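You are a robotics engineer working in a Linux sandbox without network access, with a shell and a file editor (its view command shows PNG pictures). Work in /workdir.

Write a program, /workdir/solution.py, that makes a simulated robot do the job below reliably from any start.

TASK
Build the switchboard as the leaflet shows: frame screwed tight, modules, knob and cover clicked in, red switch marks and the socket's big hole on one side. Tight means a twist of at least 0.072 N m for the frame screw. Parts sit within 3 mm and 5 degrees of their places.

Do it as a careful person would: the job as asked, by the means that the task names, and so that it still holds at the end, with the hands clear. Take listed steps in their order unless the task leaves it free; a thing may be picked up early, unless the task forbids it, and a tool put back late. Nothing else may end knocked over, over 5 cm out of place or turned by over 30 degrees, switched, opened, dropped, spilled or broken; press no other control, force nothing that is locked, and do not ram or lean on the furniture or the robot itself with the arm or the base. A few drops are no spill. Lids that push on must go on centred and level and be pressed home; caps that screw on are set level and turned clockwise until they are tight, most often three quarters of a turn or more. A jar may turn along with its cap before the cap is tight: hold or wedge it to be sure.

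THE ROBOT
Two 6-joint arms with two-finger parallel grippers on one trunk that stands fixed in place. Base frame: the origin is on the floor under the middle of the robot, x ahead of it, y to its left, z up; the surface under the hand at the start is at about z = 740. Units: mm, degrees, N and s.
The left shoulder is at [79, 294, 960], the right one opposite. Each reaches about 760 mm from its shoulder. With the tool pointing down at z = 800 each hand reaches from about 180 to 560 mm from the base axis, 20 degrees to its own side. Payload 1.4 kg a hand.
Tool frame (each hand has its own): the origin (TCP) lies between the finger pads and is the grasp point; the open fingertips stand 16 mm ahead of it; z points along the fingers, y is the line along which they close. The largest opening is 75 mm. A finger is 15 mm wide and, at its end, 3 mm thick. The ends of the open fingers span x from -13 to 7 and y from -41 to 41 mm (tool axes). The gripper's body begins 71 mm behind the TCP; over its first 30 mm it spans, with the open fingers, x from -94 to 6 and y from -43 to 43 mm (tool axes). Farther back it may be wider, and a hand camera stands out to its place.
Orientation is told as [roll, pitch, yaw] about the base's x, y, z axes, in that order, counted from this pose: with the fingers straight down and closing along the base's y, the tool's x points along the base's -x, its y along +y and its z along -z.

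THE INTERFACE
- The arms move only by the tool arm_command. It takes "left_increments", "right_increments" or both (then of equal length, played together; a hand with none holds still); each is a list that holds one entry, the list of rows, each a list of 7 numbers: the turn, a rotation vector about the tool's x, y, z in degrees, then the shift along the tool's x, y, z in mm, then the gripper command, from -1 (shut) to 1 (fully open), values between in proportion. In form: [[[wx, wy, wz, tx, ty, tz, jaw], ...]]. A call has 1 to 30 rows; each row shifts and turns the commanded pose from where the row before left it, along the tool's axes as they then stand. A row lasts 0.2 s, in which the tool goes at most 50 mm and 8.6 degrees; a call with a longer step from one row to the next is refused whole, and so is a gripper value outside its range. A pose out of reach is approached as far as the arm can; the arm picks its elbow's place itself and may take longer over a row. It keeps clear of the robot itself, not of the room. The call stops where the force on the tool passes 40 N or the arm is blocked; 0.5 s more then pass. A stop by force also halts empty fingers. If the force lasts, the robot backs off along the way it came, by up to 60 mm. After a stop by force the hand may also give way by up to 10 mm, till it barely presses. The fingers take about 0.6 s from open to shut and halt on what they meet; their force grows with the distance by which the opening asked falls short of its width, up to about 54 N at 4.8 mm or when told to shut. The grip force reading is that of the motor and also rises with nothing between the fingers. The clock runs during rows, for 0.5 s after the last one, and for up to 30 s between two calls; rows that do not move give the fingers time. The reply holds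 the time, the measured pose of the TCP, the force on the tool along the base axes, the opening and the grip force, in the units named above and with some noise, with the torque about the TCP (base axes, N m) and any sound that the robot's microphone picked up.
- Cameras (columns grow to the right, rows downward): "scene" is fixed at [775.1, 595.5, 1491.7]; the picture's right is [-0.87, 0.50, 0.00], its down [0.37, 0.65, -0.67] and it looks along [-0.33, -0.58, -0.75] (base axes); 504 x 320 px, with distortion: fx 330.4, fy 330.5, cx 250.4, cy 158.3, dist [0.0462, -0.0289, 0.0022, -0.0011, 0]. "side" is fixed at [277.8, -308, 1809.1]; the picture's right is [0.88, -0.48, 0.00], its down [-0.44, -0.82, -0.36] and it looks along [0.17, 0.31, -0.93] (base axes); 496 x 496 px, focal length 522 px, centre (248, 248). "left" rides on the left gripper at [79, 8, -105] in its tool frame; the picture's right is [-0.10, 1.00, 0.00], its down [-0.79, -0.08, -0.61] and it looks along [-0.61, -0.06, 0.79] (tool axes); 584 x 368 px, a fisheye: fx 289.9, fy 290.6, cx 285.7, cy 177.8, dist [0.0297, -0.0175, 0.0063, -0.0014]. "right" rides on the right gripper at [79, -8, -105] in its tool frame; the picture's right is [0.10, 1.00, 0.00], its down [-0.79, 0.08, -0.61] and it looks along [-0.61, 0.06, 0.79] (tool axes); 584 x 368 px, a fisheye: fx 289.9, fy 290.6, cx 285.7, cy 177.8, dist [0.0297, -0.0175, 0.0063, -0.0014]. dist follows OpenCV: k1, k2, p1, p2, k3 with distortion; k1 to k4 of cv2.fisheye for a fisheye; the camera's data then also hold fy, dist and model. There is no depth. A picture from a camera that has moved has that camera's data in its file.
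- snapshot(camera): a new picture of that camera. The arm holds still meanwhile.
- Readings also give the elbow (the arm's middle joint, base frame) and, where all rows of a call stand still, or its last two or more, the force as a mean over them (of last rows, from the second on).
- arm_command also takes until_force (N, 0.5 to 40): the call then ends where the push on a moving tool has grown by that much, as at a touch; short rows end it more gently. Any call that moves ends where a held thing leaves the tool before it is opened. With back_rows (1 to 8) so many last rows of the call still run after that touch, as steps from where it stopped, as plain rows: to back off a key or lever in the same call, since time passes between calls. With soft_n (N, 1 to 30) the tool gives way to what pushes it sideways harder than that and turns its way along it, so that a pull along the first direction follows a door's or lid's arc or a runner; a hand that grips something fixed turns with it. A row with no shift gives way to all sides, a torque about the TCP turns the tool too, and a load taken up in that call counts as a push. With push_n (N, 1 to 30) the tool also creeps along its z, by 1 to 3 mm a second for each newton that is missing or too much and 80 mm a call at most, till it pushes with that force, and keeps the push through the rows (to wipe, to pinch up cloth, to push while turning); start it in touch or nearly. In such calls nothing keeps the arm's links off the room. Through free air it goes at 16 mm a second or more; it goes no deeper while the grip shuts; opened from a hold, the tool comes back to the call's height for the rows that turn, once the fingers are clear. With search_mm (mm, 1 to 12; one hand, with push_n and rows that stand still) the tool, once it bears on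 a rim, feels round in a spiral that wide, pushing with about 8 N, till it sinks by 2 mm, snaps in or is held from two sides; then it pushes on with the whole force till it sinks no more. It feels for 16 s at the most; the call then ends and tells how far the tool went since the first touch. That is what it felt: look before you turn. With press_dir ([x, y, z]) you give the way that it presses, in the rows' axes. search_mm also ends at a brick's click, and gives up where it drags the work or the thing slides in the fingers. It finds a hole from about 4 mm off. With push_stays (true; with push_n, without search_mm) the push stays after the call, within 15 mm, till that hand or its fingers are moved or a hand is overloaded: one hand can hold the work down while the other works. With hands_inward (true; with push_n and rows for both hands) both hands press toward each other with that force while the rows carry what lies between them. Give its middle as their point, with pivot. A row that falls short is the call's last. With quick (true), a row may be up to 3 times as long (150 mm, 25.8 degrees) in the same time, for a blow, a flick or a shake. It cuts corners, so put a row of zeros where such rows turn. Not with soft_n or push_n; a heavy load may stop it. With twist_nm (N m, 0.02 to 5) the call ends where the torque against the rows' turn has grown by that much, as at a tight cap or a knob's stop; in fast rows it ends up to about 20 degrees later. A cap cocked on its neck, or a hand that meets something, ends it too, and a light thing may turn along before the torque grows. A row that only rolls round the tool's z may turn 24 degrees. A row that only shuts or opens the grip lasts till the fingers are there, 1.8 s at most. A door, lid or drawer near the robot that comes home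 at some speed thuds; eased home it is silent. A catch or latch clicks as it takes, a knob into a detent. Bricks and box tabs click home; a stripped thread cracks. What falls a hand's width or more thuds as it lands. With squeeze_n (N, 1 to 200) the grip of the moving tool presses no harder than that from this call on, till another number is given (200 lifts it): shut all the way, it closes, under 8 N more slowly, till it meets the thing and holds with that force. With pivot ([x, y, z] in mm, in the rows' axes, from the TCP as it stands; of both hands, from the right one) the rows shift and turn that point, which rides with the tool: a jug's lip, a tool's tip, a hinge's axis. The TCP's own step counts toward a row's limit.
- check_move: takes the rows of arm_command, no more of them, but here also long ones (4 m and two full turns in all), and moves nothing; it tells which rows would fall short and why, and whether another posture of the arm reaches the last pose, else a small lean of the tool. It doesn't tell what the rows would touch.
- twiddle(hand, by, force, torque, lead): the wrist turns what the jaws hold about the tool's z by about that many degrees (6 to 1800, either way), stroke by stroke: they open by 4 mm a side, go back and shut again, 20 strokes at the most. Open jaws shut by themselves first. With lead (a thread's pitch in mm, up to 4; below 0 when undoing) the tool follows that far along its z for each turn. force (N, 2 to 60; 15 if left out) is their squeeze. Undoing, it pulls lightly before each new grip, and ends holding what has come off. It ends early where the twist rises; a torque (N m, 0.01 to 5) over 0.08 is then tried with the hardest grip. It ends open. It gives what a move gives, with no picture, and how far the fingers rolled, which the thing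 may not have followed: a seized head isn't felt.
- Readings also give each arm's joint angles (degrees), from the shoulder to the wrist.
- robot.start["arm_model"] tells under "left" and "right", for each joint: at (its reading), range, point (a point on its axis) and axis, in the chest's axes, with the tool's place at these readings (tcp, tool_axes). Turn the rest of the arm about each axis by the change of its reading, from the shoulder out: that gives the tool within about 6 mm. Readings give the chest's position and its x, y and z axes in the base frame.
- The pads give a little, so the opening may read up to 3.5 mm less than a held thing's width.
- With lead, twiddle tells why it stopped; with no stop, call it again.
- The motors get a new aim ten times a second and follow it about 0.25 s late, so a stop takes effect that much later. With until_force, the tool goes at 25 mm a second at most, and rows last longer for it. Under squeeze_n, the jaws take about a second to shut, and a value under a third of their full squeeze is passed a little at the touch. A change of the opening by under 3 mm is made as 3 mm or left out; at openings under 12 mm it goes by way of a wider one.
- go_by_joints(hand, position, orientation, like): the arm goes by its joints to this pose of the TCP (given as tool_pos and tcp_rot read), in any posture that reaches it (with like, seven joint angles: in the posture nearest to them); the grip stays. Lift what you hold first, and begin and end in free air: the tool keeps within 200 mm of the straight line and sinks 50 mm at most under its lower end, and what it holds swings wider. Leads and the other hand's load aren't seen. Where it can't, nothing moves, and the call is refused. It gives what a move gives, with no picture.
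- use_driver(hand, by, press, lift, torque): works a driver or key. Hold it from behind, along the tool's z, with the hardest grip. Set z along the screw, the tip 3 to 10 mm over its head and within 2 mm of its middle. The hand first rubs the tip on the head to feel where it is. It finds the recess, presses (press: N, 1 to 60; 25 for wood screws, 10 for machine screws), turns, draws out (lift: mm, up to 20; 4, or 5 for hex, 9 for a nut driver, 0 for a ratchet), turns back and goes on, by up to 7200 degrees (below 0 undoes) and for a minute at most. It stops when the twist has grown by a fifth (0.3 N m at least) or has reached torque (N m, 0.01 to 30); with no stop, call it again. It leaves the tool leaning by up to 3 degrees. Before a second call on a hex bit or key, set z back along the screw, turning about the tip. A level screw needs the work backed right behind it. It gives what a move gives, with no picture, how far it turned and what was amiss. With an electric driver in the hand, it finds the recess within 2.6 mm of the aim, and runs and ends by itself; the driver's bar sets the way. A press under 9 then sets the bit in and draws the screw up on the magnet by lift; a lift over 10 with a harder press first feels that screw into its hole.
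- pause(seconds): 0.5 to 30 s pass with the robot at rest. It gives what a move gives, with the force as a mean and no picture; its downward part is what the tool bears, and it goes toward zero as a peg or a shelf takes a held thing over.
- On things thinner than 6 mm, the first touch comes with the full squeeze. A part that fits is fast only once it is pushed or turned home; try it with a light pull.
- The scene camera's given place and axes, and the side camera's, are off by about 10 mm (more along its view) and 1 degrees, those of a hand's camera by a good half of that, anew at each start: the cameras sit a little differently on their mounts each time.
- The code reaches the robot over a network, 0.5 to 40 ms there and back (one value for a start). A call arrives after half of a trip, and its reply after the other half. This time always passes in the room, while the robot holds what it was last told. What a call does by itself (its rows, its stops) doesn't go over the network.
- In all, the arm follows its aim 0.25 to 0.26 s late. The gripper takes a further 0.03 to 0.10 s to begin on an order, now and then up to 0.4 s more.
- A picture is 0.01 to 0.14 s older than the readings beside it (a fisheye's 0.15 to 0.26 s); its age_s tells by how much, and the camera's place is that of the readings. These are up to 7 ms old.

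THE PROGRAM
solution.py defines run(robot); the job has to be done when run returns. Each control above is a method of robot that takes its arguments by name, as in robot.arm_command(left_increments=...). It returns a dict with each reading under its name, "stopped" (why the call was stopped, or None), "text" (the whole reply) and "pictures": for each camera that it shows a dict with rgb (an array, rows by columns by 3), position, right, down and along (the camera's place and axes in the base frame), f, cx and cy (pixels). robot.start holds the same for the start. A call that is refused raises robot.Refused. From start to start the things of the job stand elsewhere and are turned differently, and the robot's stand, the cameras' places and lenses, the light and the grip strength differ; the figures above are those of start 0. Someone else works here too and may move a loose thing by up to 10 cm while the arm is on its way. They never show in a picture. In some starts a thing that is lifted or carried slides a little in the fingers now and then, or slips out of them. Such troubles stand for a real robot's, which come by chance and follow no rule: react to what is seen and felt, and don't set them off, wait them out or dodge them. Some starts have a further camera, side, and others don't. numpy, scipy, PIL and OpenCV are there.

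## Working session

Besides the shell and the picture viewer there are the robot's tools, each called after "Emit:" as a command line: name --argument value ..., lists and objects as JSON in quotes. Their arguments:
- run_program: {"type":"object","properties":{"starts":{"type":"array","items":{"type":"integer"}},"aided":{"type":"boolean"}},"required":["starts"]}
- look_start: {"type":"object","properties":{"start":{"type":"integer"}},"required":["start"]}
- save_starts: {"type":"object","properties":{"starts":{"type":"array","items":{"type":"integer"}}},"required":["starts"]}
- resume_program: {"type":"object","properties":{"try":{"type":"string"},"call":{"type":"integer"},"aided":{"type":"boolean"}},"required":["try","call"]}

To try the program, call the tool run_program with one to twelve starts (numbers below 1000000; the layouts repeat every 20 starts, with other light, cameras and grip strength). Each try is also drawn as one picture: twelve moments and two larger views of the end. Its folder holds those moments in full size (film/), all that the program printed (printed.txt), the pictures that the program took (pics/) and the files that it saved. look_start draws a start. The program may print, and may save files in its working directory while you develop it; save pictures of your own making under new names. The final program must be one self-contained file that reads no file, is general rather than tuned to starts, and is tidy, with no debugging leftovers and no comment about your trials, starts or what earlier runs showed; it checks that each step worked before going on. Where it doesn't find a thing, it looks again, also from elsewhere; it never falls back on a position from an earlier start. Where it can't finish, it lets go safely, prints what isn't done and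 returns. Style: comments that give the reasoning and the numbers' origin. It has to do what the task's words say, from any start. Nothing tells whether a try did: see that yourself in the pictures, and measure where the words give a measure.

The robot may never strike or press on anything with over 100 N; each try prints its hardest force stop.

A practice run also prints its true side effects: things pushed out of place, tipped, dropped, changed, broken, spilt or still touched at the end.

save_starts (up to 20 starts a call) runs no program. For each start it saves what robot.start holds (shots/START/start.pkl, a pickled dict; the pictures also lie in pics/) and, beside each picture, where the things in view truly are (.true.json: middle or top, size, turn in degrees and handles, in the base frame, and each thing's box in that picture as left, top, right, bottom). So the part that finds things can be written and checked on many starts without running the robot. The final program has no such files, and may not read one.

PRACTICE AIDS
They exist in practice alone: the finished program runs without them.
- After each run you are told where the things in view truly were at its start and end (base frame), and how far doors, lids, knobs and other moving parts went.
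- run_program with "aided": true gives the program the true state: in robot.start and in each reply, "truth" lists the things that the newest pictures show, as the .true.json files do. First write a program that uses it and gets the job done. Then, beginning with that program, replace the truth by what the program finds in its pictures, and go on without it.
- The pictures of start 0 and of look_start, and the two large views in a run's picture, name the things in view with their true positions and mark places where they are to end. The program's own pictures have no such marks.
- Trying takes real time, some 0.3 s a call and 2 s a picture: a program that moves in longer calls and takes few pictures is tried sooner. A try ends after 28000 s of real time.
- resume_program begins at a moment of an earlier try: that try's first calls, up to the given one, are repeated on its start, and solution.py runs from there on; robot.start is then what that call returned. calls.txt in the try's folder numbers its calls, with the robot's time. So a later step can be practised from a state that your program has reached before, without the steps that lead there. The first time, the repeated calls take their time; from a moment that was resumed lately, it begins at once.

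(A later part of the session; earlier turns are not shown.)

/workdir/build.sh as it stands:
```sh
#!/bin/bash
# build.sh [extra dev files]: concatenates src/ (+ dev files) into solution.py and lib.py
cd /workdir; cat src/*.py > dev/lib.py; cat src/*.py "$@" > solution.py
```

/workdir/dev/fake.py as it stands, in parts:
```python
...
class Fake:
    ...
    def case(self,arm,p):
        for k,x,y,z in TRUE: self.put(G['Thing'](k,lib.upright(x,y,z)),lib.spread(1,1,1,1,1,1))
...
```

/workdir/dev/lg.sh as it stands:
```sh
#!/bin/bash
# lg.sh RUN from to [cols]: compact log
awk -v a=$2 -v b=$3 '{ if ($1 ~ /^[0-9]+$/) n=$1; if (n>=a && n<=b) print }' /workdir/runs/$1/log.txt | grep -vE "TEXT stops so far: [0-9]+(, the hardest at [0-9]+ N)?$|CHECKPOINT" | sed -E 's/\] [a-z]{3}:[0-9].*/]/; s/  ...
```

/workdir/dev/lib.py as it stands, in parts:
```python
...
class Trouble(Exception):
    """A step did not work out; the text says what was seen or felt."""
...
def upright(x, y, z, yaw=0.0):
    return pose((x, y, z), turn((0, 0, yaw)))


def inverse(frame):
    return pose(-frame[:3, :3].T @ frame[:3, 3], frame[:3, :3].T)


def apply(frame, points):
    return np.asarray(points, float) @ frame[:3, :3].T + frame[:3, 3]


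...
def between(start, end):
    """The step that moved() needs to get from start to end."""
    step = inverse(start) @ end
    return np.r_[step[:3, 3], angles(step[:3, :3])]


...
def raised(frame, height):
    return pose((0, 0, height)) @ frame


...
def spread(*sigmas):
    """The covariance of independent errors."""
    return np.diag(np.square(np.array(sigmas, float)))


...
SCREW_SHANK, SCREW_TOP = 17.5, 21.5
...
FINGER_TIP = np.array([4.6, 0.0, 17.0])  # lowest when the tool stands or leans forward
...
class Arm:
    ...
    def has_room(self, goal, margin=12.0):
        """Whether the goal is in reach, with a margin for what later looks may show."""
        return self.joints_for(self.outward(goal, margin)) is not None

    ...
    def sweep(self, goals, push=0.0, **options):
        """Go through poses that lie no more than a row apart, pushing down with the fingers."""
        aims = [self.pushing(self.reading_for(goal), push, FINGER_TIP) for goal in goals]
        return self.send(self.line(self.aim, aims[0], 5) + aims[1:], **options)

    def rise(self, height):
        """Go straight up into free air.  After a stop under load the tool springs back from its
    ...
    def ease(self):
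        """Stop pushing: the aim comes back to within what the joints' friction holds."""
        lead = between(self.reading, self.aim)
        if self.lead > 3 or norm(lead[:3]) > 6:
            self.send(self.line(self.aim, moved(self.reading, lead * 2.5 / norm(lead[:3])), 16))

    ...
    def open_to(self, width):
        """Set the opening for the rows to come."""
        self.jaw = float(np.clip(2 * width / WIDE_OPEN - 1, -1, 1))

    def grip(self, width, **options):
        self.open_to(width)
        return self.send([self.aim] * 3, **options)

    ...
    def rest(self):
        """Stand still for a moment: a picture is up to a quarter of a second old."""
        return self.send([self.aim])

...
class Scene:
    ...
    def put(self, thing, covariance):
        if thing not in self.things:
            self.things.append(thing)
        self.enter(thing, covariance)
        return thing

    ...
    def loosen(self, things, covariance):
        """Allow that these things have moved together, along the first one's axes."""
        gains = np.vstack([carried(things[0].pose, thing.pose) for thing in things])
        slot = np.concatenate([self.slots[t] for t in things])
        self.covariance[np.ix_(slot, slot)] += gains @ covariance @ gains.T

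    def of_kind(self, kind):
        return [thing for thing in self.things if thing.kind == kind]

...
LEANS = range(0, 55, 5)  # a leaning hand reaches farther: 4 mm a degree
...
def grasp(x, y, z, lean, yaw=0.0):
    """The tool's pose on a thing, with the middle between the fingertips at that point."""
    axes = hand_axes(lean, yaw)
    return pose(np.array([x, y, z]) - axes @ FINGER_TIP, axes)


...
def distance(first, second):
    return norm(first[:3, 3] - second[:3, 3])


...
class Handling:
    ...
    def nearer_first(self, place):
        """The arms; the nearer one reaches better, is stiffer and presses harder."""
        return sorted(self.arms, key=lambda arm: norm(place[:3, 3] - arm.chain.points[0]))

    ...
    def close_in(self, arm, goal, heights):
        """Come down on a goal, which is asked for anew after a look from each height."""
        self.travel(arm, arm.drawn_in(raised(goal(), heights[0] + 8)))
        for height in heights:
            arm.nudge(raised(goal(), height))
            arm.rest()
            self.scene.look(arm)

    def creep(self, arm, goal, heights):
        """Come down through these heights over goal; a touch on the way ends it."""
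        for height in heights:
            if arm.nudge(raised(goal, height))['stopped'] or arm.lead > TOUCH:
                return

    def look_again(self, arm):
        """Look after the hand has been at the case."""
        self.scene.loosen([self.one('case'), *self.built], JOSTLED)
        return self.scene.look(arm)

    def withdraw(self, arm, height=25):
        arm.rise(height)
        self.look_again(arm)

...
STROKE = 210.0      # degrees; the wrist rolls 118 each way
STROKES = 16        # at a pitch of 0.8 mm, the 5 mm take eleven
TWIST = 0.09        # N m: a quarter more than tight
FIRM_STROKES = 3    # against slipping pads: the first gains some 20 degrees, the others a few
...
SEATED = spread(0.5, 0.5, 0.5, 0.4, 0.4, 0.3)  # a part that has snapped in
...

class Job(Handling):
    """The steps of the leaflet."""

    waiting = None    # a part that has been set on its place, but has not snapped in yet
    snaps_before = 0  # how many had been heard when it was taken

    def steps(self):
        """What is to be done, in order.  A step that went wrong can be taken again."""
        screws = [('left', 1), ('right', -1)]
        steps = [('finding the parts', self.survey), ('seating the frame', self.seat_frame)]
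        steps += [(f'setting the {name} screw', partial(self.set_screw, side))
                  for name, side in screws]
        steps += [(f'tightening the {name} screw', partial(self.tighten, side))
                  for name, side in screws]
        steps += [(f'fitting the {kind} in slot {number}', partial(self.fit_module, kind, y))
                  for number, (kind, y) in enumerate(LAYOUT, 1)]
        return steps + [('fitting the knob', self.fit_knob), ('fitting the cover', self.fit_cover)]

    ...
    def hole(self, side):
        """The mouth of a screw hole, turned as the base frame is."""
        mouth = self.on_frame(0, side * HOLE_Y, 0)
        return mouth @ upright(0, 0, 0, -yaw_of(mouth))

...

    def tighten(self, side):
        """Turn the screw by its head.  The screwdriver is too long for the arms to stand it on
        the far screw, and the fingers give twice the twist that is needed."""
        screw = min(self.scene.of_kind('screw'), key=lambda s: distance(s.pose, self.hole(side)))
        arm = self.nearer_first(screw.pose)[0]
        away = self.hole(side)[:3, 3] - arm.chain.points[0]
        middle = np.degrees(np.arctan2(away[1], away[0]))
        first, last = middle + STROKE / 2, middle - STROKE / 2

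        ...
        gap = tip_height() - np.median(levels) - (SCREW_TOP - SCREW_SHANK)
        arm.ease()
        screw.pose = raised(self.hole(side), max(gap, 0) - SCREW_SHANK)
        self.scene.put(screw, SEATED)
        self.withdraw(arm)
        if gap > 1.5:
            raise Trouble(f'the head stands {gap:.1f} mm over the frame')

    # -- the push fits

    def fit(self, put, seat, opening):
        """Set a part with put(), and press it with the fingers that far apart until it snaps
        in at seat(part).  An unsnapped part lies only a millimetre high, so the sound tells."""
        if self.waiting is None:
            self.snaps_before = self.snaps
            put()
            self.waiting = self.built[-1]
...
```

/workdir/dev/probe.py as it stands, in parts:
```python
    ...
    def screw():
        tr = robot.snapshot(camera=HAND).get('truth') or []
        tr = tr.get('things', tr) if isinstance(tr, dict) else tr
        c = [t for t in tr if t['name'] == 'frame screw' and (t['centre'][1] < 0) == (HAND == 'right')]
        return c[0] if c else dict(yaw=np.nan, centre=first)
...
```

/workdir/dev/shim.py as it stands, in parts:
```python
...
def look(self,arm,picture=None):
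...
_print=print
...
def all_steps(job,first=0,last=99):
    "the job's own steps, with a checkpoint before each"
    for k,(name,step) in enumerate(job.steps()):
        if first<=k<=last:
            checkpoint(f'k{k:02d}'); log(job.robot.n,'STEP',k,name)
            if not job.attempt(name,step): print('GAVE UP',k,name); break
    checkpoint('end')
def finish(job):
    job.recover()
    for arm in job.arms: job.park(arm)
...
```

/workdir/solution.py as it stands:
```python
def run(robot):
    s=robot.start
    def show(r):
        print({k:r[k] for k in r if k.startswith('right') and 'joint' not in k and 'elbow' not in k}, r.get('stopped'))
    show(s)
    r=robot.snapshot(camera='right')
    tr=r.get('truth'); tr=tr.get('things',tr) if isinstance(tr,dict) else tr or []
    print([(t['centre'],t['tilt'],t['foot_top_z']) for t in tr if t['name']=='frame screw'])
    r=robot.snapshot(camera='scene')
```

```bash
cd /workdir; echo; grep -h "moved screw" runs/0[2-5]*/log.txt | grep "z \[7[78]" | sed -E 's/.*tilt ([0-9]+) z (.*)/\1 \2/' | sort | uniq -c | sort -k1nr | head -30
```

```text
    162 0 [774.0, 796.0]
    102 0 [779.0, 801.0]
     49 0 [775.0, 797.0]
     38 0 [776.0, 798.0]
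     38 0 [778.0, 800.0]
     36 0 [777.0, 799.0]
      6 17 [780.0, 805.0]
      6 18 [780.0, 805.0]
      4 7 [778.0, 801.0]
      3 13 [778.0, 802.0]
      1 1 [786.0, 808.0]
      1 83 [789.0, 801.0]
```

```bash
cd /workdir && grep "moved screw" runs/0[2-5]*/log.txt | grep -E "tilt ([5-9]|[1-9][0-9]) " | sed -E 's/runs\///; s/\/log.txt//; s/ +/ /g' | cut -c1-200; echo; echo first look after release:; for f in runs/0[3-5]*/log.txt; do awk -v f=$f '/grip<release<mount/{r=1} r&&/moved screw/{print f,$0; r=0} /STEP/{r=0}' $f; done | sed -E 's/runs\///; s/\/log.txt//; s/ +/ /g; s/moved screw//; s/yaw [-0-9.]+//' | cut -c1-170
```

```text
029_start11: moved screw 0.00 [-0.5 0.9 -0. -0. 0. 0.1] [469.8 73.2 773.4][0.1 1. 0.7] true [474.0, 74.0, 789.0] yaw -99.0 tilt 7 z [778.0, 801.0]
029_start11: moved screw 0.00 [ 0.1 0.9 -0. 0. 0. 0.1] [ 470.3 -222.9 773.3][ 0.1 -0.9 0.5] true [474.0, 74.0, 789.0] yaw -99.0 tilt 7 z [778.0, 801.0]
029_start11: moved screw 0.00 [-0.7 -0.4 -0. 0. -0. -0.1] [469.8 73.2 773.4][0.1 1. 0.7] true [474.0, 74.0, 789.0] yaw -99.0 tilt 7 z [778.0, 801.0]
029_start11: moved screw 0.00 [-1. -0.4 0. 0. 0. -0.1] [ 470.3 -222.9 773.3][ 0.1 -0.9 0.5] true [474.0, 74.0, 789.0] yaw -99.0 tilt 7 z [778.0, 801.0]
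029_start6: moved screw 0.52 [ 0.4 -0.6 0.4 -0.2 0. -0.2] [469.8 72.3 779.1][-0.3 0.4 3.5] true [462.0, 19.0, 755.0] yaw 173.0 tilt 82 z [748.0, 762.0]
029_start6: moved screw 0.29 [-0.3 0.9 0. -0. 0. 0.1] [470.2 72. 779. ][-1.1 0.8 3.5] true [462.0, 19.0, 755.0] yaw 173.0 tilt 82 z [748.0, 762.0]
029_start6: moved screw 0.56 [ 0.1 -0.8 0.2 0. 0. -0.1] [470.2 72. 779.2][-1.1 0.8 3.5] true [462.0, 19.0, 755.0] yaw 173.0 tilt 82 z [748.0, 762.0]
029_start6: moved screw 0.48 [ 0.1 -0.8 0.3 0.1 -0. -0.1] [470.6 71.9 779.2][-1.3 1.1 3.5] true [462.0, 19.0, 755.0] yaw 173.0 tilt 82 z [748.0, 762.0]
029_start6: moved screw 0.45 [ 0.2 0.8 -0.5 -0.1 0.1 0. ] [470.6 71.8 778.6][-1.3 1.2 3.5] true [462.0, 19.0, 755.0] yaw 173.0 tilt 82 z [748.0, 762.0]
029_start6: moved screw 0.50 [-0.2 0.8 -0.1 -0.1 0.1 0.1] [470.5 71.8 778.8][-1.7 1.4 3.5] true [462.0, 19.0, 755.0] yaw 173.0 tilt 82 z [748.0, 762.0]
029_start6: moved screw 0.50 [-0.1 0.1 1.2 -0. -0. 0. ] [470.6 72. 779.7][-2. 1.7 3.5] true [462.0, 20.0, 755.0] yaw 173.0 tilt 82 z [748.0, 762.0]
029_start6: moved screw 0.52 [ 0.3 -0.5 -1.2 -0. 0.2 -0.1] [470.8 72. 778.5][-2. 1.9 3.5] true [462.0, 20.0, 755.0] yaw 173.0 tilt 82 z [748.0, 762.0]
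029_start6: moved screw 0.33 [ 0.1 1.2 0.1 -0. -0. 0.1] [471. 72.1 777.6][-3.1 2.2 3.5] true [463.0, 20.0, 755.0] yaw 173.0 tilt 82 z [748.0, 762.0]
029_start8: moved screw 0.50 [-0.1 -0.9 1.6 -0.2 0.2 -0.1] [470.1 73. 781.3][ 0.3 0.6 -0. ] true [466.0, 68.0, 795.0] yaw -57.0 tilt 83 z [789.0, 801.0]
029_start8: moved screw 0.55 [-0.1 0.1 1.5 -0.2 -0.1 0. ] [469.9 72.7 782.4][ 0. 0.5 -0. ] true [468.0, 121.0, 751.0] yaw 12.0 tilt 82 z [744.0, 758.0]
029_start8: moved screw 0.48 [-0.1 -0.1 -1.3 -0. 0. -0.1] [469.9 72.7 781.1][ 0. 0.5 -0. ] true [468.0, 121.0, 751.0] yaw 12.0 tilt 82 z [744.0, 758.0]
029_start8: moved screw 0.00 [-0.2 -0.3 -0. 0. 0. -0. ] [ 470.2 -222.6 779.4][-0. 0. 0.1] true [477.0, -274.0, 751.0] yaw -162.0 tilt 82 z [744.0, 758.0]
029_start8: moved screw 0.00 [ 0.2 0.4 0. -0. -0. 0.1] [ 470.2 -222.6 779.4][-0. 0. 0.1] true [477.0, -274.0, 751.0] yaw -162.0 tilt 82 z [744.0, 758.0]
029_start8: moved screw 0.00 [-0.1 -0.1 -0. 0. 0. -0.1] [ 470.2 -222.6 779.4][-0. 0. 0.1] true [477.0, -274.0, 751.0] yaw -162.0 tilt 82 z [744.0, 758.0]
029_start8: moved screw 0.00 [ 0.3 0.1 0. -0. -0. 0.1] [ 470.2 -222.6 779.4][-0. 0. 0.1] true [477.0, -274.0, 751.0] yaw -162.0 tilt 82 z [744.0, 758.0]
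029_start8: moved screw 0.00 [-0. -0. -0. 0. 0. -0.] [ 470.2 -222.6 779.4][-0. 0. 0.1] true [477.0, -274.0, 751.0] yaw -162.0 tilt 82 z [744.0, 758.0]
029_start8: moved screw 0.00 [-0.2 -0.1 -0. 0. 0. -0. ] [ 470.2 -222.6 779.5][-0. 0. 0.1] true [477.0, -274.0, 751.0] yaw -162.0 tilt 82 z [744.0, 758.0]
029_start8: moved screw 0.00 [-0.1 -0.1 -0. 0. 0. -0. ] [ 470.2 -222.6 779.5][-0. 0. 0.1] true [477.0, -274.0, 751.0] yaw -162.0 tilt 82 z [744.0, 758.0]
029_start8: moved screw 0.00 [ 0.9 0.2 0. -0. -0. 0.1] [ 470.2 -222.6 779.5][-0. 0. 0.1] true [477.0, -274.0, 751.0] yaw -162.0 tilt 82 z [744.0, 758.0]
029_start8: moved screw 0.00 [-0.3 -0. -0. 0. 0. -0. ] [ 470.2 -222.6 779.5][-0. 0. 0.2] true [477.0, -274.0, 751.0] yaw -162.0 tilt 82 z [744.0, 758.0]
029_start8: moved screw 0.00 [-0. -0. -0. -0. -0. 0.] [ 470.2 -222.6 779.5][-0. 0. 0.2] true [477.0, -274.0, 751.0] yaw -162.0 tilt 82 z [744.0, 758.0]
029_start8: moved screw 0.00 [-0.4 -0.3 -0. 0. 0. -0.1] [ 470.2 -222.6 779.5][-0. 0. 0.2] true [477.0, -274.0, 751.0] yaw -162.0 tilt 82 z [744.0, 758.0]
029_start8: moved screw 0.00 [-0.2 0. -0. 0. 0. -0. ] [ 470.2 -222.6 779.5][-0. 0. 0.2] true [477.0, -274.0, 751.0] yaw -162.0 tilt 82 z [744.0, 758.0]
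029_start8: moved screw 0.00 [-0. 0.1 0. 0. 0. -0. ] [ 470.2 -222.6 779.5][-0. 0. 0.2] true [477.0, -274.0, 751.0] yaw -162.0 tilt 82 z [744.0, 758.0]
029_start8: moved screw 0.00 [-0.1 -0.1 -0. 0. 0. -0. ] [ 470.2 -222.6 779.5][-0. 0. 0.2] true [478.0, -274.0, 751.0] yaw -162.0 tilt 82 z [744.0, 758.0]
029_start8: moved screw 0.00 [ 0.6 0.3 0. -0. -0. 0.2] [ 470.2 -222.6 779.5][-0. 0. 0.2] true [478.0, -274.0, 751.0] yaw -162.0 tilt 82 z [744.0, 758.0]
029_start8: moved screw 0.00 [ 0.3 0. 0. -0. -0. 0. ] [ 470.2 -222.6 779.5][-0. 0. 0.2] true [478.0, -274.0, 751.0] yaw -162.0 tilt 82 z [744.0, 758.0]
029_start8: moved screw 0.00 [ 0.1 0. 0. -0. -0. 0. ] [ 470.2 -222.6 779.5][-0. 0. 0.2] true [478.0, -274.0, 751.0] yaw -162.0 tilt 82 z [744.0, 758.0]
029_start8: moved screw 0.00 [-0.5 -0.2 -0. 0. 0. -0.1] [ 470.2 -222.6 779.5][-0. 0. 0.2] true [478.0, -274.0, 751.0] yaw -162.0 tilt 82 z [744.0, 758.0]
029_start8: moved screw 0.00 [ 0.2 0. 0. -0. -0. 0. ] [ 470.2 -222.6 779.5][-0. 0. 0.2] true [478.0, -274.0, 751.0] yaw -162.0 tilt 82 z [744.0, 758.0]
029_start8: moved screw 0.00 [ 0.1 0.1 0. -0. -0. 0. ] [ 470.2 -222.6 779.5][-0. 0. 0.2] true [478.0, -274.0, 751.0] yaw -162.0 tilt 82 z [744.0, 758.0]
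029_start8: moved screw 0.00 [-0.1 -0.2 -0. 0. 0. -0. ] [ 470.2 -222.6 779.5][-0. 0. 0.2] true [478.0, -274.0, 751.0] yaw -162.0 tilt 82 z [744.0, 758.0]
029_start8: moved screw 0.00 [-0.2 -0.1 -0. 0. 0. -0. ] [ 470.1 -222.6 779.5][-0. 0. 0.2] true [478.0, -274.0, 751.0] yaw -162.0 tilt 82 z [744.0, 758.0]
029_start8: moved screw 0.00 [ 0.2 0.1 0. -0. -0. 0. ] [ 470.1 -222.6 779.5][-0. 0. 0.2] true [478.0, -274.0, 751.0] yaw -162.0 tilt 82 z [744.0, 758.0]
029_start8: moved screw 0.00 [-0. -0. -0. 0. 0. -0.] [ 470.1 -222.6 779.5][-0. 0. 0.2] true [478.0, -274.0, 751.0] yaw -162.0 tilt 82 z [744.0, 758.0]
029_start8: moved screw 0.00 [ 0.5 0.5 0. -0. -0. 0.1] [ 470.1 -222.6 779.5][-0. 0. 0.2] true [478.0, -274.0, 751.0] yaw -162.0 tilt 82 z [744.0, 758.0]
029_start8: moved screw 0.50 [-0.1 -0.8 0.6 -0. -0.1 -0.1] [469.8 71.9 780.8][-2.2 0.4 0. ] true [468.0, 122.0, 751.0] yaw 12.0 tilt 82 z [744.0, 758.0]
029_start8: moved screw 0.00 [-0.7 -0.7 -0. 0. 0. -0.1] [ 470.1 -222.6 779.5][-0. 0. 0.2] true [478.0, -274.0, 751.0] yaw -162.0 tilt 82 z [744.0, 758.0]
029_start8: moved screw 0.00 [-0.4 -0. -0. 0. 0. -0.1] [ 470.1 -222.6 779.5][-0. 0. 0.2] true [478.0, -274.0, 751.0] yaw -162.0 tilt 82 z [744.0, 758.0]
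029_start8: moved screw 0.00 [-0. 0.2 0. 0. 0. -0. ] [ 470.1 -222.6 779.5][-0. 0. 0.2] true [478.0, -274.0, 751.0] yaw -162.0 tilt 82 z [744.0, 758.0]
029_start8: moved screw 0.00 [-0.2 -0.2 -0. 0. 0. -0. ] [ 470.1 -222.6 779.5][-0. 0. 0.2] true [478.0, -274.0, 751.0] yaw -162.0 tilt 82 z [744.0, 758.0]
029_start8: moved screw 0.00 [ 0.2 0.2 0. -0. -0. 0.1] [ 470.1 -222.6 779.5][-0. 0. 0.2] true [478.0, -274.0, 751.0] yaw -162.0 tilt 82 z [744.0, 758.0]
029_start8: moved screw 0.00 [-0.3 -0.2 -0. 0. 0. -0.1] [ 470.1 -222.6 779.5][-0. 0. 0.2] true [478.0, -274.0, 751.0] yaw -162.0 tilt 82 z [744.0, 758.0]
029_start8: moved screw 0.00 [-0.2 0.1 -0. 0. 0. -0. ] [ 470.1 -222.6 779.5][-0. 0. 0.2] true [478.0, -274.0, 751.0] yaw -162.0 tilt 82 z [744.0, 758.0]
029_start8: moved screw 0.00 [-0. -0. -0. 0. 0. -0.] [ 470.1 -222.6 779.5][-0. 0. 0.2] true [478.0, -274.0, 751.0] yaw -162.0 tilt 82 z [744.0, 758.0]
029_start8: moved screw 0.00 [-0. -0. -0. 0. 0. -0.] [ 470.1 -222.6 779.5][-0. 0. 0.2] true [478.0, -274.0, 751.0] yaw -162.0 tilt 82 z [744.0, 758.0]
029_start9: moved screw 0.44 [-0.1 0. -0. 0. 0. -0. ] [ 469.4 -221.9 779.4][-0. 0.1 2.4] true [470.0, -223.0, 792.0] yaw -91.0 tilt 18 z [780.0, 805.0]
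029_start9: moved screw 0.00 [ 0.1 0.2 0. 0. 0. -0.1] [ 469.5 -221.9 779.4][-0. 0.1 2.3] true [470.0, -223.0, 792.0] yaw -91.0 tilt 18 z [780.0, 805.0]
029_start9: moved screw 0.00 [-0. -0.1 -0. -0. -0. 0. ] [ 469.5 -221.9 779.4][-0. 0.1 2.3] true [470.0, -223.0, 792.0] yaw -91.0 tilt 18 z [780.0, 805.0]
029_start9: moved screw 0.00 [ 0. -0. 0. -0. -0. 0.] [ 469.5 -221.9 779.4][-0. 0.1 2.3] true [470.0, -223.0, 792.0] yaw -91.0 tilt 18 z [780.0, 805.0]
029_start9: moved screw 0.00 [ 0.3 0.1 0. -0. -0. 0. ] [ 469.5 -221.9 779.4][-0. 0.1 2.3] true [470.0, -223.0, 792.0] yaw -92.0 tilt 17 z [780.0, 805.0]
029_start9: moved screw 0.00 [ 0.1 0.1 0. -0. -0. 0. ] [ 469.5 -221.9 779.4][-0. 0.1 2.3] true [470.0, -223.0, 792.0] yaw -93.0 tilt 17 z [780.0, 805.0]
029_start9: moved screw 0.00 [ 0.1 0.4 0. -0. -0. 0. ] [ 469.5 -221.9 779.4][-0. 0.1 2.3] true [470.0, -222.0, 792.0] yaw -93.0 tilt 17 z [780.0, 805.0]
029_start9: moved screw 0.00 [-0.1 -0.2 -0. 0. 0. -0.1] [ 469.5 -221.8 779.4][-0. 0.1 2.3] true [470.0, -222.0, 792.0] yaw -93.0 tilt 17 z [780.0, 805.0]
029_start9: moved screw 0.00 [ 0.1 0.2 0. 0. 0. -0. ] [ 469.4 -221.8 779.4][-0. 0.1 2.3] true [470.0, -223.0, 792.0] yaw -93.0 tilt 17 z [780.0, 805.0]
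034_start19: moved screw 0.58 [ 0.1 0.4 1.2 -0.2 0.1 0. ] [ 469.3 -221.9 780.5][-0.1 0.3 1.1] true [470.0, -224.0, 792.0] yaw -93.0 tilt 18 z [780.0, 805.0]
036_start43: moved screw 0.63 [-0.9 -0.6 -1.1 0.9 -0.2 -0.2] [ 470. -223.1 778.3][0.9 0. 1.2] true [469.0, -224.0, 792.0] yaw -88.0 tilt 17 z [780.0, 805.0]
036_start43: moved screw 0.71 [-0.8 0.1 0.5 0.1 -0.4 -0.1] [ 469.1 -223.1 779. ][ 0.9 -0.3 1.2] true [468.0, -223.0, 790.0] yaw -125.0 tilt 13 z [778.0, 802.0]
036_start43: moved screw 0.57 [-0.4 0.1 -0. -0. 0.1 -0. ] [ 469.1 -223. 779. ][ 0.9 -0.3 1.2] true [468.0, -223.0, 790.0] yaw -125.0 tilt 13 z [778.0, 802.0]
036_start43: moved screw 0.62 [ 0.1 -0. -0. -0.1 -0. -0. ] [ 469.1 -223. 779. ][ 0.8 -0.3 1.2] true [468.0, -223.0, 790.0] yaw -125.0 tilt 13 z [778.0, 802.0]
052_start110: moved screw 0.62 [-0.9 -0.7 -0.9 0.6 -0.1 -0.1] [ 469.8 -222.4 778.4][0.6 0.3 5.7] true [469.0, -224.0, 792.0] yaw -89.0 tilt 18 z [780.0, 805.0]

first look after release:
034_start15  0.94 [-0.9 -0.2 -0.7 -0.2 -0.3 0.1] [469. 72.8 778.7][-0.1 -0.2 -0.8] true [469.0, 73.0, 790.0]  tilt 0 z [779.0, 801.0]
034_start15  0.88 [ 0.3 0.2 -0.9 0.5 -0.2 0.1] [ 470. -222.6 778.2][ 0.6 -0.1 -0.9] true [470.0, -222.0, 790.0]  tilt 0 z [779.0, 801.0]
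034_start16  1.00 [-0.2 0.2 -0.5 -0.4 -0.8 0. ] [469.5 72.7 778.7][-0.3 -0.6 -0. ] true [470.0, 73.0, 790.0]  tilt 0 z [779.0, 801.0]
034_start16  0.96 [ 0.4 -0. -0.6 0. -0.1 0.1] [ 469.4 -223.1 778.5][ 0. 0.1 -0. ] true [470.0, -223.0, 790.0]  tilt 0 z [779.0, 801.0]
034_start16  0.26 [ 0.2 1.1 0. -0. -0. 0. ] [470.5 72.6 777.1][-0.9 -0.3 -0. ] true [470.0, 74.0, 785.0]  tilt 0 z [774.0, 796.0]
034_start16  0.00 [-0.2 0.8 0. 0. -0. 0.1] [470.6 72.5 777.1][-1.4 -0.7 0. ] true [470.0, -223.0, 785.0]  tilt 0 z [774.0, 796.0]
034_start16  0.00 [-0.4 1.1 0. -0. -0. 0.1] [470.6 72.5 777.1][-1.4 -0.7 0.1] true [471.0, -223.0, 785.0]  tilt 0 z [774.0, 796.0]
034_start19  0.92 [-1.3 -1. -0.5 0. -0.4 0.1] [469.6 73. 778.9][ 0.1 -0.2 1.2] true [470.0, 72.0, 790.0]  tilt 0 z [779.0, 801.0]
034_start19  0.58 [ 0.1 0.4 1.2 -0.2 0.1 0. ] [ 469.3 -221.9 780.5][-0.1 0.3 1.1] true [470.0, -224.0, 792.0]  tilt 18 z [780.0, 805.0]
034_start19  0.57 [-0.8 -0.1 -0. -0. 0.1 0.2] [469.9 73. 773.7][-0.2 0.5 1.1] true [470.0, 74.0, 785.0]  tilt 0 z [774.0, 796.0]
034_start19  0.00 [ 0.7 0.4 0. -0. 0. 0.2] [ 468.8 -221.9 774.8][0.2 1.2 1.2] true [471.0, 73.0, 785.0]  tilt 0 z [774.0, 796.0]
034_start22  0.96 [-1.1 -0.6 -0.6 -0.1 -0.6 0.2] [469.8 72.8 778.7][-0.1 -0.4 2.1] true [469.0, 72.0, 790.0]  tilt 0 z [779.0, 801.0]
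034_start22  0.96 [ 0.2 0.1 -0.7 0.3 -0.3 -0. ] [ 469.3 -222.8 778.5][ 0.3 -0.1 1.9] true [470.0, -223.0, 790.0]  tilt 0 z [779.0, 801.0]
034_start22  0.74 [ 0.3 0.8 -0. -0. -0.2 -0. ] [470.2 72.9 773.2][-0. -0.5 2. ] true [470.0, 74.0, 785.0]  tilt 0 z [774.0, 796.0]
036_start40  0.91 [-1. -0.1 -0.5 -0.2 -0.5 0.1] [469.5 73.1 778.8][-0.1 -0.2 -4.1] true [469.0, 73.0, 790.0]  tilt 0 z [779.0, 801.0]
036_start40  0.82 [ 0.2 0.3 -0.4 0.5 -0.3 0.1] [ 469.3 -222.8 778.7][ 0.5 -0.1 -4.1] true [470.0, -222.0, 790.0]  tilt 0 z [779.0, 801.0]
036_start40  0.61 [ 0.2 0.8 0. 0. -0. 0. ] [469.9 73.1 773.6][-0. -0. -4.2] true [471.0, 73.0, 785.0]  tilt 0 z [774.0, 796.0]
036_start40  0.00 [ 0.1 1.2 0. 0. -0. -0. ] [469.9 73. 773.6][-0.4 -0.1 -4.2] true [471.0, 74.0, 785.0]  tilt 0 z [774.0, 796.0]
036_start40  0.00 [ 0.8 0.4 0. -0. 0. -0.1] [470. 73. 773.5][-0.4 -0.2 -4.3] true [471.0, -222.0, 785.0]  tilt 0 z [774.0, 796.0]
036_start41  0.81 [-0.7 -0.1 -0.6 -0. -0.2 0.1] [469.6 73. 778.7][ 0. -0.1 0.4] true [469.0, 73.0, 790.0]  tilt 0 z [779.0, 801.0]
036_start41  0.90 [-0.2 -0.2 -0.8 0.6 -0.1 -0. ] [ 470.3 -222.8 778.5][ 0.5 -0.1 0.2] true [470.0, -223.0, 790.0]  tilt 0 z [779.0, 801.0]
036_start41  0.82 [-0.9 0. -0. 0. 0. 0.1] [469.9 73. 773.5][-0. -0.1 0.4] true [470.0, 73.0, 785.0]  tilt 0 z [774.0, 796.0]
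036_start43  0.95 [-0.9 -0.3 -1.1 0.1 -0.4 0.1] [470. 73. 778.4][ 0.1 -0.2 1.4] true [469.0, 73.0, 790.0]  tilt 0 z [779.0, 801.0]
036_start43  0.63 [-0.9 -0.6 -1.1 0.9 -0.2 -0.2] [ 470. -223.1 778.3][0.9 0. 1.2] true [469.0, -224.0, 792.0]  tilt 17 z [780.0, 805.0]
036_start43  0.72 [ 0.8 -0.2 -0. -0. -0. 0. ] [ 469.9 -222.9 773.5][-0.1 -0.1 1.7] true [470.0, -222.0, 785.0]  tilt 0 z [774.0, 796.0]
036_start44  0.79 [-0.9 -0.2 -0.5 -0.2 -0.4 -0. ] [469. 72.9 778.8][-0.1 -0.3 -0.3] true [469.0, 73.0, 790.0]  tilt 0 z [779.0, 801.0]
036_start44  0.96 [-0.8 -0.1 -0.4 0.3 -0.2 -0.1] [ 469.5 -223.2 778.6][ 0.3 -0.1 -0.4] true [470.0, -223.0, 790.0]  tilt 0 z [779.0, 801.0]
036_start44  0.73 [ 0.9 -0.1 -0.1 -0. 0. 0. ] [ 469.8 -223. 773.3][ 0.1 0. -0.2] true [470.0, -222.0, 785.0]  tilt 0 z [774.0, 796.0]
036_start44  0.00 [-1.2 -0.4 0. 0. -0. -0.3] [ 469.9 -222.9 773.3][ 0.3 -0. -0.2] true [471.0, -222.0, 785.0]  tilt 0 z [774.0, 796.0]
052_start110  0.75 [-0. -0.2 -1.2 0.3 -0.2 -0. ] [470.3 73. 777.9][0.3 0.1 5.6] true [470.0, 73.0, 790.0]  tilt 0 z [779.0, 801.0]
052_start110  0.62 [-0.9 -0.7 -0.9 0.6 -0.1 -0.1] [ 469.8 -222.4 778.4][0.6 0.3 5.7] true [469.0, -224.0, 792.0]  tilt 18 z [780.0, 805.0]
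052_start111  0.97 [ 0.7 -0.3 -0.4 -0.1 -0.5 -0.1] [469.2 72.6 778.9][-0. -0.4 0.4] true [471.0, 73.0, 790.0]  tilt 0 z [779.0, 801.0]
052_start111  1.00 [ 0.1 -0.2 -0.4 0.5 -0.3 0. ] [ 469.3 -222.9 778.9][ 0.6 -0.1 0.5] true [471.0, -223.0, 790.0]  tilt 0 z [779.0, 801.0]
054_start203  0.92 [-0.9 -0.1 -0.5 0. -0.2 0.1] [469.7 72.9 778.9][ 0.1 -0.1 1.2] true [469.0, 73.0, 790.0]  tilt 0 z [779.0, 801.0]
054_start203  1.00 [-0.2 -0.2 -0.8 0.5 -0.3 -0.1] [ 469.4 -222.6 778.7][ 0.5 -0.1 1.1] true [469.0, -223.0, 790.0]  tilt 0 z [779.0, 801.0]
```

```bash
cd /workdir && for r in 034_start19 036_start43 052_start110; do echo == $r; awk '/^[0-9]/{n=$1} /STEP/{print} /moved screw/ && /-22[0-9]\.0, 7/{s=$0; sub(/.*true/,"",s); print n,$3,s}' runs/$r/log.txt | sed -E 's/\.0//g' | awk '/STEP 3/{p=1} /STEP 6/{p=0} p' | uniq -f2 | head -16; done; dev/lg.sh 052_start110 1 400 150 | awk '/STEP 3/{p=1} /STEP 4/{p=0} p' | tail -24
```

```text
== 034_start19
186 STEP 3 setting the right screw
230 0.58  [470, -224, 792] yaw -93 tilt 18 z [780, 805]
230 STEP 4 tightening the left screw
295 00  [469, -223, 790] yaw -90 tilt 0 z [779, 801]
354 00  [471, -222, 790] yaw -89 tilt 0 z [779, 801]
363 STEP 5 tightening the right screw
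370 10  [471, -222, 790] yaw -89 tilt 0 z [779, 801]
388 0.68  [471, -222, 789] yaw 63 tilt 0 z [778, 800]
398 0.64  [470, -222, 789] yaw -145 tilt 0 z [778, 800]
408 0.62  [470, -222, 788] yaw 9 tilt 0 z [777, 799]
418 0.60  [469, -222, 788] yaw 160 tilt 0 z [777, 799]
428 0.54  [469, -222, 787] yaw -48 tilt 0 z [776, 798]
438 0.56  [469, -222, 787] yaw 103 tilt 0 z [776, 798]
448 0.47  [469, -222, 787] yaw -107 tilt 0 z [776, 798]
458 0.57  [469, -222, 786] yaw 44 tilt 0 z [775, 797]
468 0.52  [469, -222, 786] yaw -166 tilt 0 z [775, 797]
== 036_start43
117 STEP 3 setting the right screw
214 0.63  [469, -224, 792] yaw -88 tilt 17 z [780, 805]
214 STEP 4 tightening the left screw
370 STEP 5 tightening the right screw
377 0.71  [468, -223, 790] yaw -125 tilt 13 z [778, 802]
395 0.57  [469, -222, 790] yaw 105 tilt 0 z [779, 801]
405 0.62  [470, -222, 789] yaw -105 tilt 0 z [778, 800]
415 0.82  [469, -222, 789] yaw 46 tilt 0 z [778, 800]
425 0.61  [469, -222, 788] yaw -164 tilt 0 z [777, 799]
435 0.62  [469, -222, 788] yaw -13 tilt 0 z [777, 799]
445 0.74  [469, -222, 787] yaw 138 tilt 0 z [776, 798]
455 0.53  [469, -222, 787] yaw -72 tilt 0 z [776, 798]
464 0.73  [469, -222, 787] yaw -139 tilt 0 z [776, 798]
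474 0.68  [469, -222, 787] yaw 153 tilt 0 z [776, 798]
484 0.62  [470, -222, 786] yaw -56 tilt 0 z [775, 797]
494 0.76  [469, -222, 786] yaw 97 tilt 0 z [775, 797]
== 052_start110
113 STEP 3 setting the right screw
184 0.62  [469, -224, 792] yaw -89 tilt 18 z [780, 805]
184 STEP 4 tightening the left screw
219 00  [470, -223, 797] yaw -170 tilt 1 z [786, 808]
229 00  [469, -223, 790] yaw -170 tilt 0 z [779, 801]
361 STEP 5 tightening the right screw
368 0.74  [469, -222, 790] yaw -170 tilt 0 z [779, 801]
386 0.50  [469, -222, 789] yaw -18 tilt 0 z [778, 800]
396 0.55  [469, -222, 789] yaw 134 tilt 0 z [778, 800]
406 0.44  [469, -222, 788] yaw -74 tilt 0 z [777, 799]
416 0.56  [469, -222, 788] yaw 77 tilt 0 z [777, 799]
426 0.45  [469, -222, 787] yaw -132 tilt 0 z [776, 798]
436 0.42  [469, -222, 787] yaw 19 tilt 0 z [776, 798]
446 0.47  [469, -222, 786] yaw 168 tilt 0 z [775, 797]
456 0.50  [469, -222, 786] yaw -41 tilt 0 z [775, 797]
466 0.47  [469, -222, 785] yaw 110 tilt 0 z [774, 796]
161 r 1 [468.9 -221.5 817.9] lag [0 0.4 -2.4] F [-0.7 -0.5 0.8] w 7.7 miss [0 0.2 0.6] creep
162 r 1 [468.9 -222.2 814.7] lag [-0.1 1 -1.7] F [-5.9 -0.5 -0.6] w 7.7 miss [0 -0.5 -0.8] creep
163 r 1 [468.8 -220.9 813.2] lag [-0.1 0.2 -1.2] F [4.3 0.2 0.3] w 7.7 miss [0.1 0.7 -0.5] creep
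164 r 1 [469.3 -221.2 813] lag [-0.6 -0.2 -2.3] F [0.3 -0.1 0.9] w 7.7 miss [0.5 0.4 1.1] creep
165 r 1 [469 -221.5 810.4] lag [-0.7 -0.3 -2.6] F [0.3 -0.6 0.5] w 7.7 miss [0.2 0.1 0.3] creep
166 r 1 [468.4 -221.6 807.4] lag [-0.2 -0.5 -1.7] F [-0.3 -0.9 0.6] w 7.7 miss [-0.4 0.2 -0.9] creep
167 r 1 [468.9 -221.5 807] lag [-0.2 -0.7 -2.2] F [-4 -1.9 1.4] w 7.7 miss [-0 0.2 0.5] creep
168 r 1 [469.7 -221.3 805.7] lag [-1 -1.1 -3.2] F [1.9 0.5 2] w 7.7 miss [0.8 0.3 1] creep
169 r 1 [469.8 -222.2 805.5] lag [-1.9 -0.6 -5.8] F [0.3 -0.3 3.9] w 7.7 miss [0.8 -0.5 2.6] creep
170 r 1 [469.9 -222.3 805] lag [-2.8 0 -9.7] F [-6.7 -0.6 5.5] w 7.7 miss [0.9 -0.7 3.9] creep
171 r 2 [471.8 -220.8 804.9] lag [-5.5 -0.7 -15.4] F [-2.4 -1 7.4] w 7.7 miss [2.8 0.5 5.5] creep
172 r 1 [472.3 -220.7 805.7] lag [-1.2 -0.2 -3.2] F [-0.2 -0.3 1.6] w 7.7 ease<sink
173 r 1 [472.4 -221.5 806.2] lag [-4.6 -0.4 -3.6] F [3.2 1 0.7] w 7.7 miss [3.3 -0.2 0.4] sink
175 r 60 [464.6 -222.9 798.9] lag [-2.9 -0.2 -0.8] F [0.4 0.5 1.3] w 7.7 feel_around<sink
176 r 1 [465.1 -222.6 798.8] lag [0.6 0.6 -0.2] F [-2.8 -0.7 1.1] w 7.7 miss [-3.6 -0.5 -0.5] creep
177 r 1 [466.9 -221.6 799.6] lag [2.5 0.5 -0.5] F [3.2 0.1 -0.9] w 7.7 miss [-1.9 0.3 0.3] creep
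178 r 1 [468.6 -222 796.8] lag [2.6 0.8 -0.6] F [-5.4 -0.4 2.2] w 7.7 miss [-0.2 -0.3 0.2] creep
179 r 1 [468.6 -222.1 796.1] lag [2.8 1.1 -1.9] F [-0.4 0.4 4] w 7.7 miss [-0.2 -0.3 1.2] creep
180 r 1 [468.4 -221.3 795.7] lag [3.2 0.6 -2.7] F [0 -0.2 3.6] w 7.7 miss [-0.4 0.5 0.8] creep
181 r 3 [471.2 -220.8 793.7] lag [0.7 0.3 -0.9] F [-0.5 -0.7 1.8] w 17.6 grip<release
182 r 4 [470 -221.6 814.1] lag [1.1 0.8 4.7] F [-2.2 -1.1 -1.4] w 17.6 move<rise
183 r 1 [470 -221.6 814.2] lag [1.1 0.8 4.6] F [-0.7 0 -1.2] w 17.6 rest<rise
184 LOOK right [0 0.6 -0.1 0.1 -0 0]
 moved screw 0.62 [-0.9 -0.7 -0.9 0.6 -0.1 -0.1] [469.8 -222.4 778.4][0.6 0.3 5.7] true [469, -224, 792] y-89 t18 z [780, 805]
```

```bash
cd /workdir && ls src && cat dev/ed.py && python3 - <<'E'
exec(open('/workdir/dev/ed.py').read())
s=open(J).read()
a=s.index("    def tighten(self, side):"); b=s.index("    # -- the push fits")
s=s[:a]+'''    def start_screw(self, side):
        """Give a screw its first turn, before anything shakes the frame."""
        turning = Turning(self, side)
        turning.come_down()
        # A screw that has swung in the fingers leans in the frame's hole, and misses the one in
        # the case.  The pads right it only across their faces: hence the quarter turns.
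        for degrees in 90, 90, STROKE:
            turning.stroke(degrees)
        self.withdraw(turning.arm)

    def tighten(self, side):
        """Turn a screw down until it is tight, and feel that its head lies on the frame."""
        turning = Turning(self, side)
        turning.come_down()
        # Friction in the wrist can feign a stop on twist, so a slow stroke must confirm it.
        for _ in range(STROKES):
            if turning.stroke(STROKE, twist_nm=TWIST) and turning.stroke(45, 3, twist_nm=TWIST):
                break
        # The twist is read from the motors, and may be off by half.  So the pads serve as a
        # clutch: they slip at about 0.14 N m, which is twice tight and does not strip the thread.
        for _ in range(FIRM_STROKES):
            turning.stroke(45, 3)
        gap = turning.head_gap()  # a cocked screw stops too, but higher up
        turning.screw.pose = raised(self.hole(side), max(gap, 0) - SCREW_SHANK)
        self.scene.put(turning.screw, SEATED)
        self.withdraw(turning.arm)
        if gap > 1.5:
            raise Trouble(f'the head stands {gap:.1f} mm over the frame')

'''+s[b:]
s=s.replace('''class Job(Handling):
''','''class Turning:
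    """The nearer arm at a screw, which it turns by the head.  The screwdriver is too long for
    the arms to stand it on the far screw, and the fingers give twice the twist that is needed."""

    def __init__(self, job, side):
        self.job, self.hole = job, partial(job.hole, side)
        self.screw = min(job.scene.of_kind('screw'), key=lambda s: distance(s.pose, self.hole()))
        self.arm = job.nearer_first(self.screw.pose)[0]
        away = self.hole()[:3, 3] - self.arm.chain.points[0]
        self.middle = np.degrees(np.arctan2(away[1], away[0]))  # the yaw of an unrolled wrist
        self.first, self.last = self.middle + STROKE / 2, self.middle - STROKE / 2
        self.levels = []  # the fingertips' heights where they have met the frame
        for lean in LEANS:
            self.grip = grasp(-1.5, 0, 0, lean)
            if all(self.arm.has_room(self.tool(yaw, 25), 8)
                   for yaw in np.linspace(self.first, self.last, 9)):
                break

    def tool(self, yaw, z):
        """The tool's pose with the fingertips that far over the hole."""
        return raised(self.hole() @ upright(0, 0, 0, yaw) @ self.grip, z)

    def arc(self, start, end, z, pace=7.8):
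        count = int(abs(end - start) / pace) + 2
        return [self.tool(yaw, z) for yaw in np.linspace(start, end, count)]

    def tip_height(self):
        return apply(inverse(self.hole()) @ self.arm.pose, FINGER_TIP)[2]

    def come_down(self):
        """Bring the open fingers beside the head.  Looks from three sides tell first how the
        tool swerves as the wrist rolls."""
        job, arm = self.job, self.arm
        arm.open_to(22)
        job.close_in(arm, lambda: self.tool(self.last, 0), (25,))
        for start, end in (self.last, self.middle), (self.middle, self.first):
            arm.sweep(self.arc(start, end, 25))
            arm.rest()
            job.scene.look(arm)
        job.creep(arm, self.tool(self.first, 0), (12, 6))

    def stroke(self, degrees, pace=7.8, **stop):
        """Take the head, turn it, let go and roll back.  Returns whether the twist rose."""
        job, arm, first = self.job, self.arm, self.first
        for _ in range(3):
            # The seated head is 4 mm high: the pads ride up off it unless kept on the frame.
            job.creep(arm, self.tool(first, 0), (2, 0.7))
            arm.sweep([self.tool(first, 0)] * 2, push=3)
            self.levels.append(self.tip_height())
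            arm.grip(0, squeeze_n=200)
            reply = arm.sweep(self.arc(first, first - degrees, 0, pace), push=3, **stop)
            held = arm.width > 6
            arm.ease()
            arm.grip(22)
            unrolled = self.tool(self.middle, 0)
            now = self.middle + between(unrolled, arm.pose)[3:] @ unrolled[2, :3]
            arm.sweep(self.arc(now, first, 3))
            arm.rest()
            job.scene.loosen([self.screw], spread(0.1, 0.1, 0.7, 0.1, 0.1, 0.1))
            job.look_again(arm)
            if held:
                return 'torque' in (reply['stopped'] or '')
        raise Trouble('the fingers do not get hold of the head')

    def head_gap(self):
        """Feel with the shut fingers how far the head stands over its seat."""
        arm, seated = self.arm, np.median(self.levels) + SCREW_TOP - SCREW_SHANK
        arm.rise(20)
        arm.grip(0)
        self.job.creep(arm, self.tool(self.first, 0), (14, 11, 9, 7, 5.5, 4))
        arm.sweep([self.tool(self.first, seated)] * 2, push=3)
        gap = self.tip_height() - seated
        arm.ease()
        return gap


class Job(Handling):
''')
old='''        steps += [(f'setting the {name} screw', partial(self.set_screw, side))
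                  for name, side in screws]
'''
assert old in s
s=s.replace(old,'''        for name, side in screws:
            steps += [(f'setting the {name} screw', partial(self.set_screw, side)),
                      (f'starting the {name} screw', partial(self.start_screw, side))]
''')
open(J,'w').write(s)
E
cat > dev/x.py <<'E'

RESUME='052_start110/k04.ck'
def screws(job):
    tr=job.robot.truth; tr=tr.get('things',tr) if isinstance(tr,dict) else tr or []
    return [(t['centre'],t['yaw'],t['tilt'],t['foot_top_z'][0]) for t in tr if t['name']=='frame screw']
def steps(job):
    _la=Job.look_again
    def la(self,arm):
        p=_la(self,arm); _print(self.robot.n,screws(self)); return p
    Job.look_again=la
    all_steps(job,5,5)
    finish(job)
E
./build.sh dev/shim.py dev/x.py; python3 -m py_compile solution.py; grep CHECKPOINT runs/052_start110/log.txt runs/036_start43/log.txt runs/034_start19/log.txt | grep k04; ls runs/03[46]_start{19,43}/*.ck 2>/dev/null | grep k04; awk 'length>100' src/*.py
```

```text
10_base.py
20_shapes.py
30_pictures.py
40_arm.py
50_scene.py
60_handling.py
70_job.py
def sub(path, old, new, count=1):
    s=open(path).read(); assert s.count(old)>=1, (path, old); open(path,'w').write(s.replace(old,new,count))
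def cut(path, a, b, new):
    s=open(path).read(); i=s.index(a); j=s.index(b,i); open(path,'w').write(s[:i]+new+s[j:])
B,S,P,A,SC,H,J=['/workdir/src/'+n+'.py' for n in ('10_base','20_shapes','30_pictures','40_arm','50_scene','60_handling','70_job')]
runs/052_start110/log.txt:CHECKPOINT k04 184 t 216.5
runs/036_start43/log.txt:CHECKPOINT k04 214 t 277.4
runs/034_start19/log.txt:CHECKPOINT k04 230 t 298.5
runs/034_start19/k04.ck
runs/036_start43/k04.ck
```

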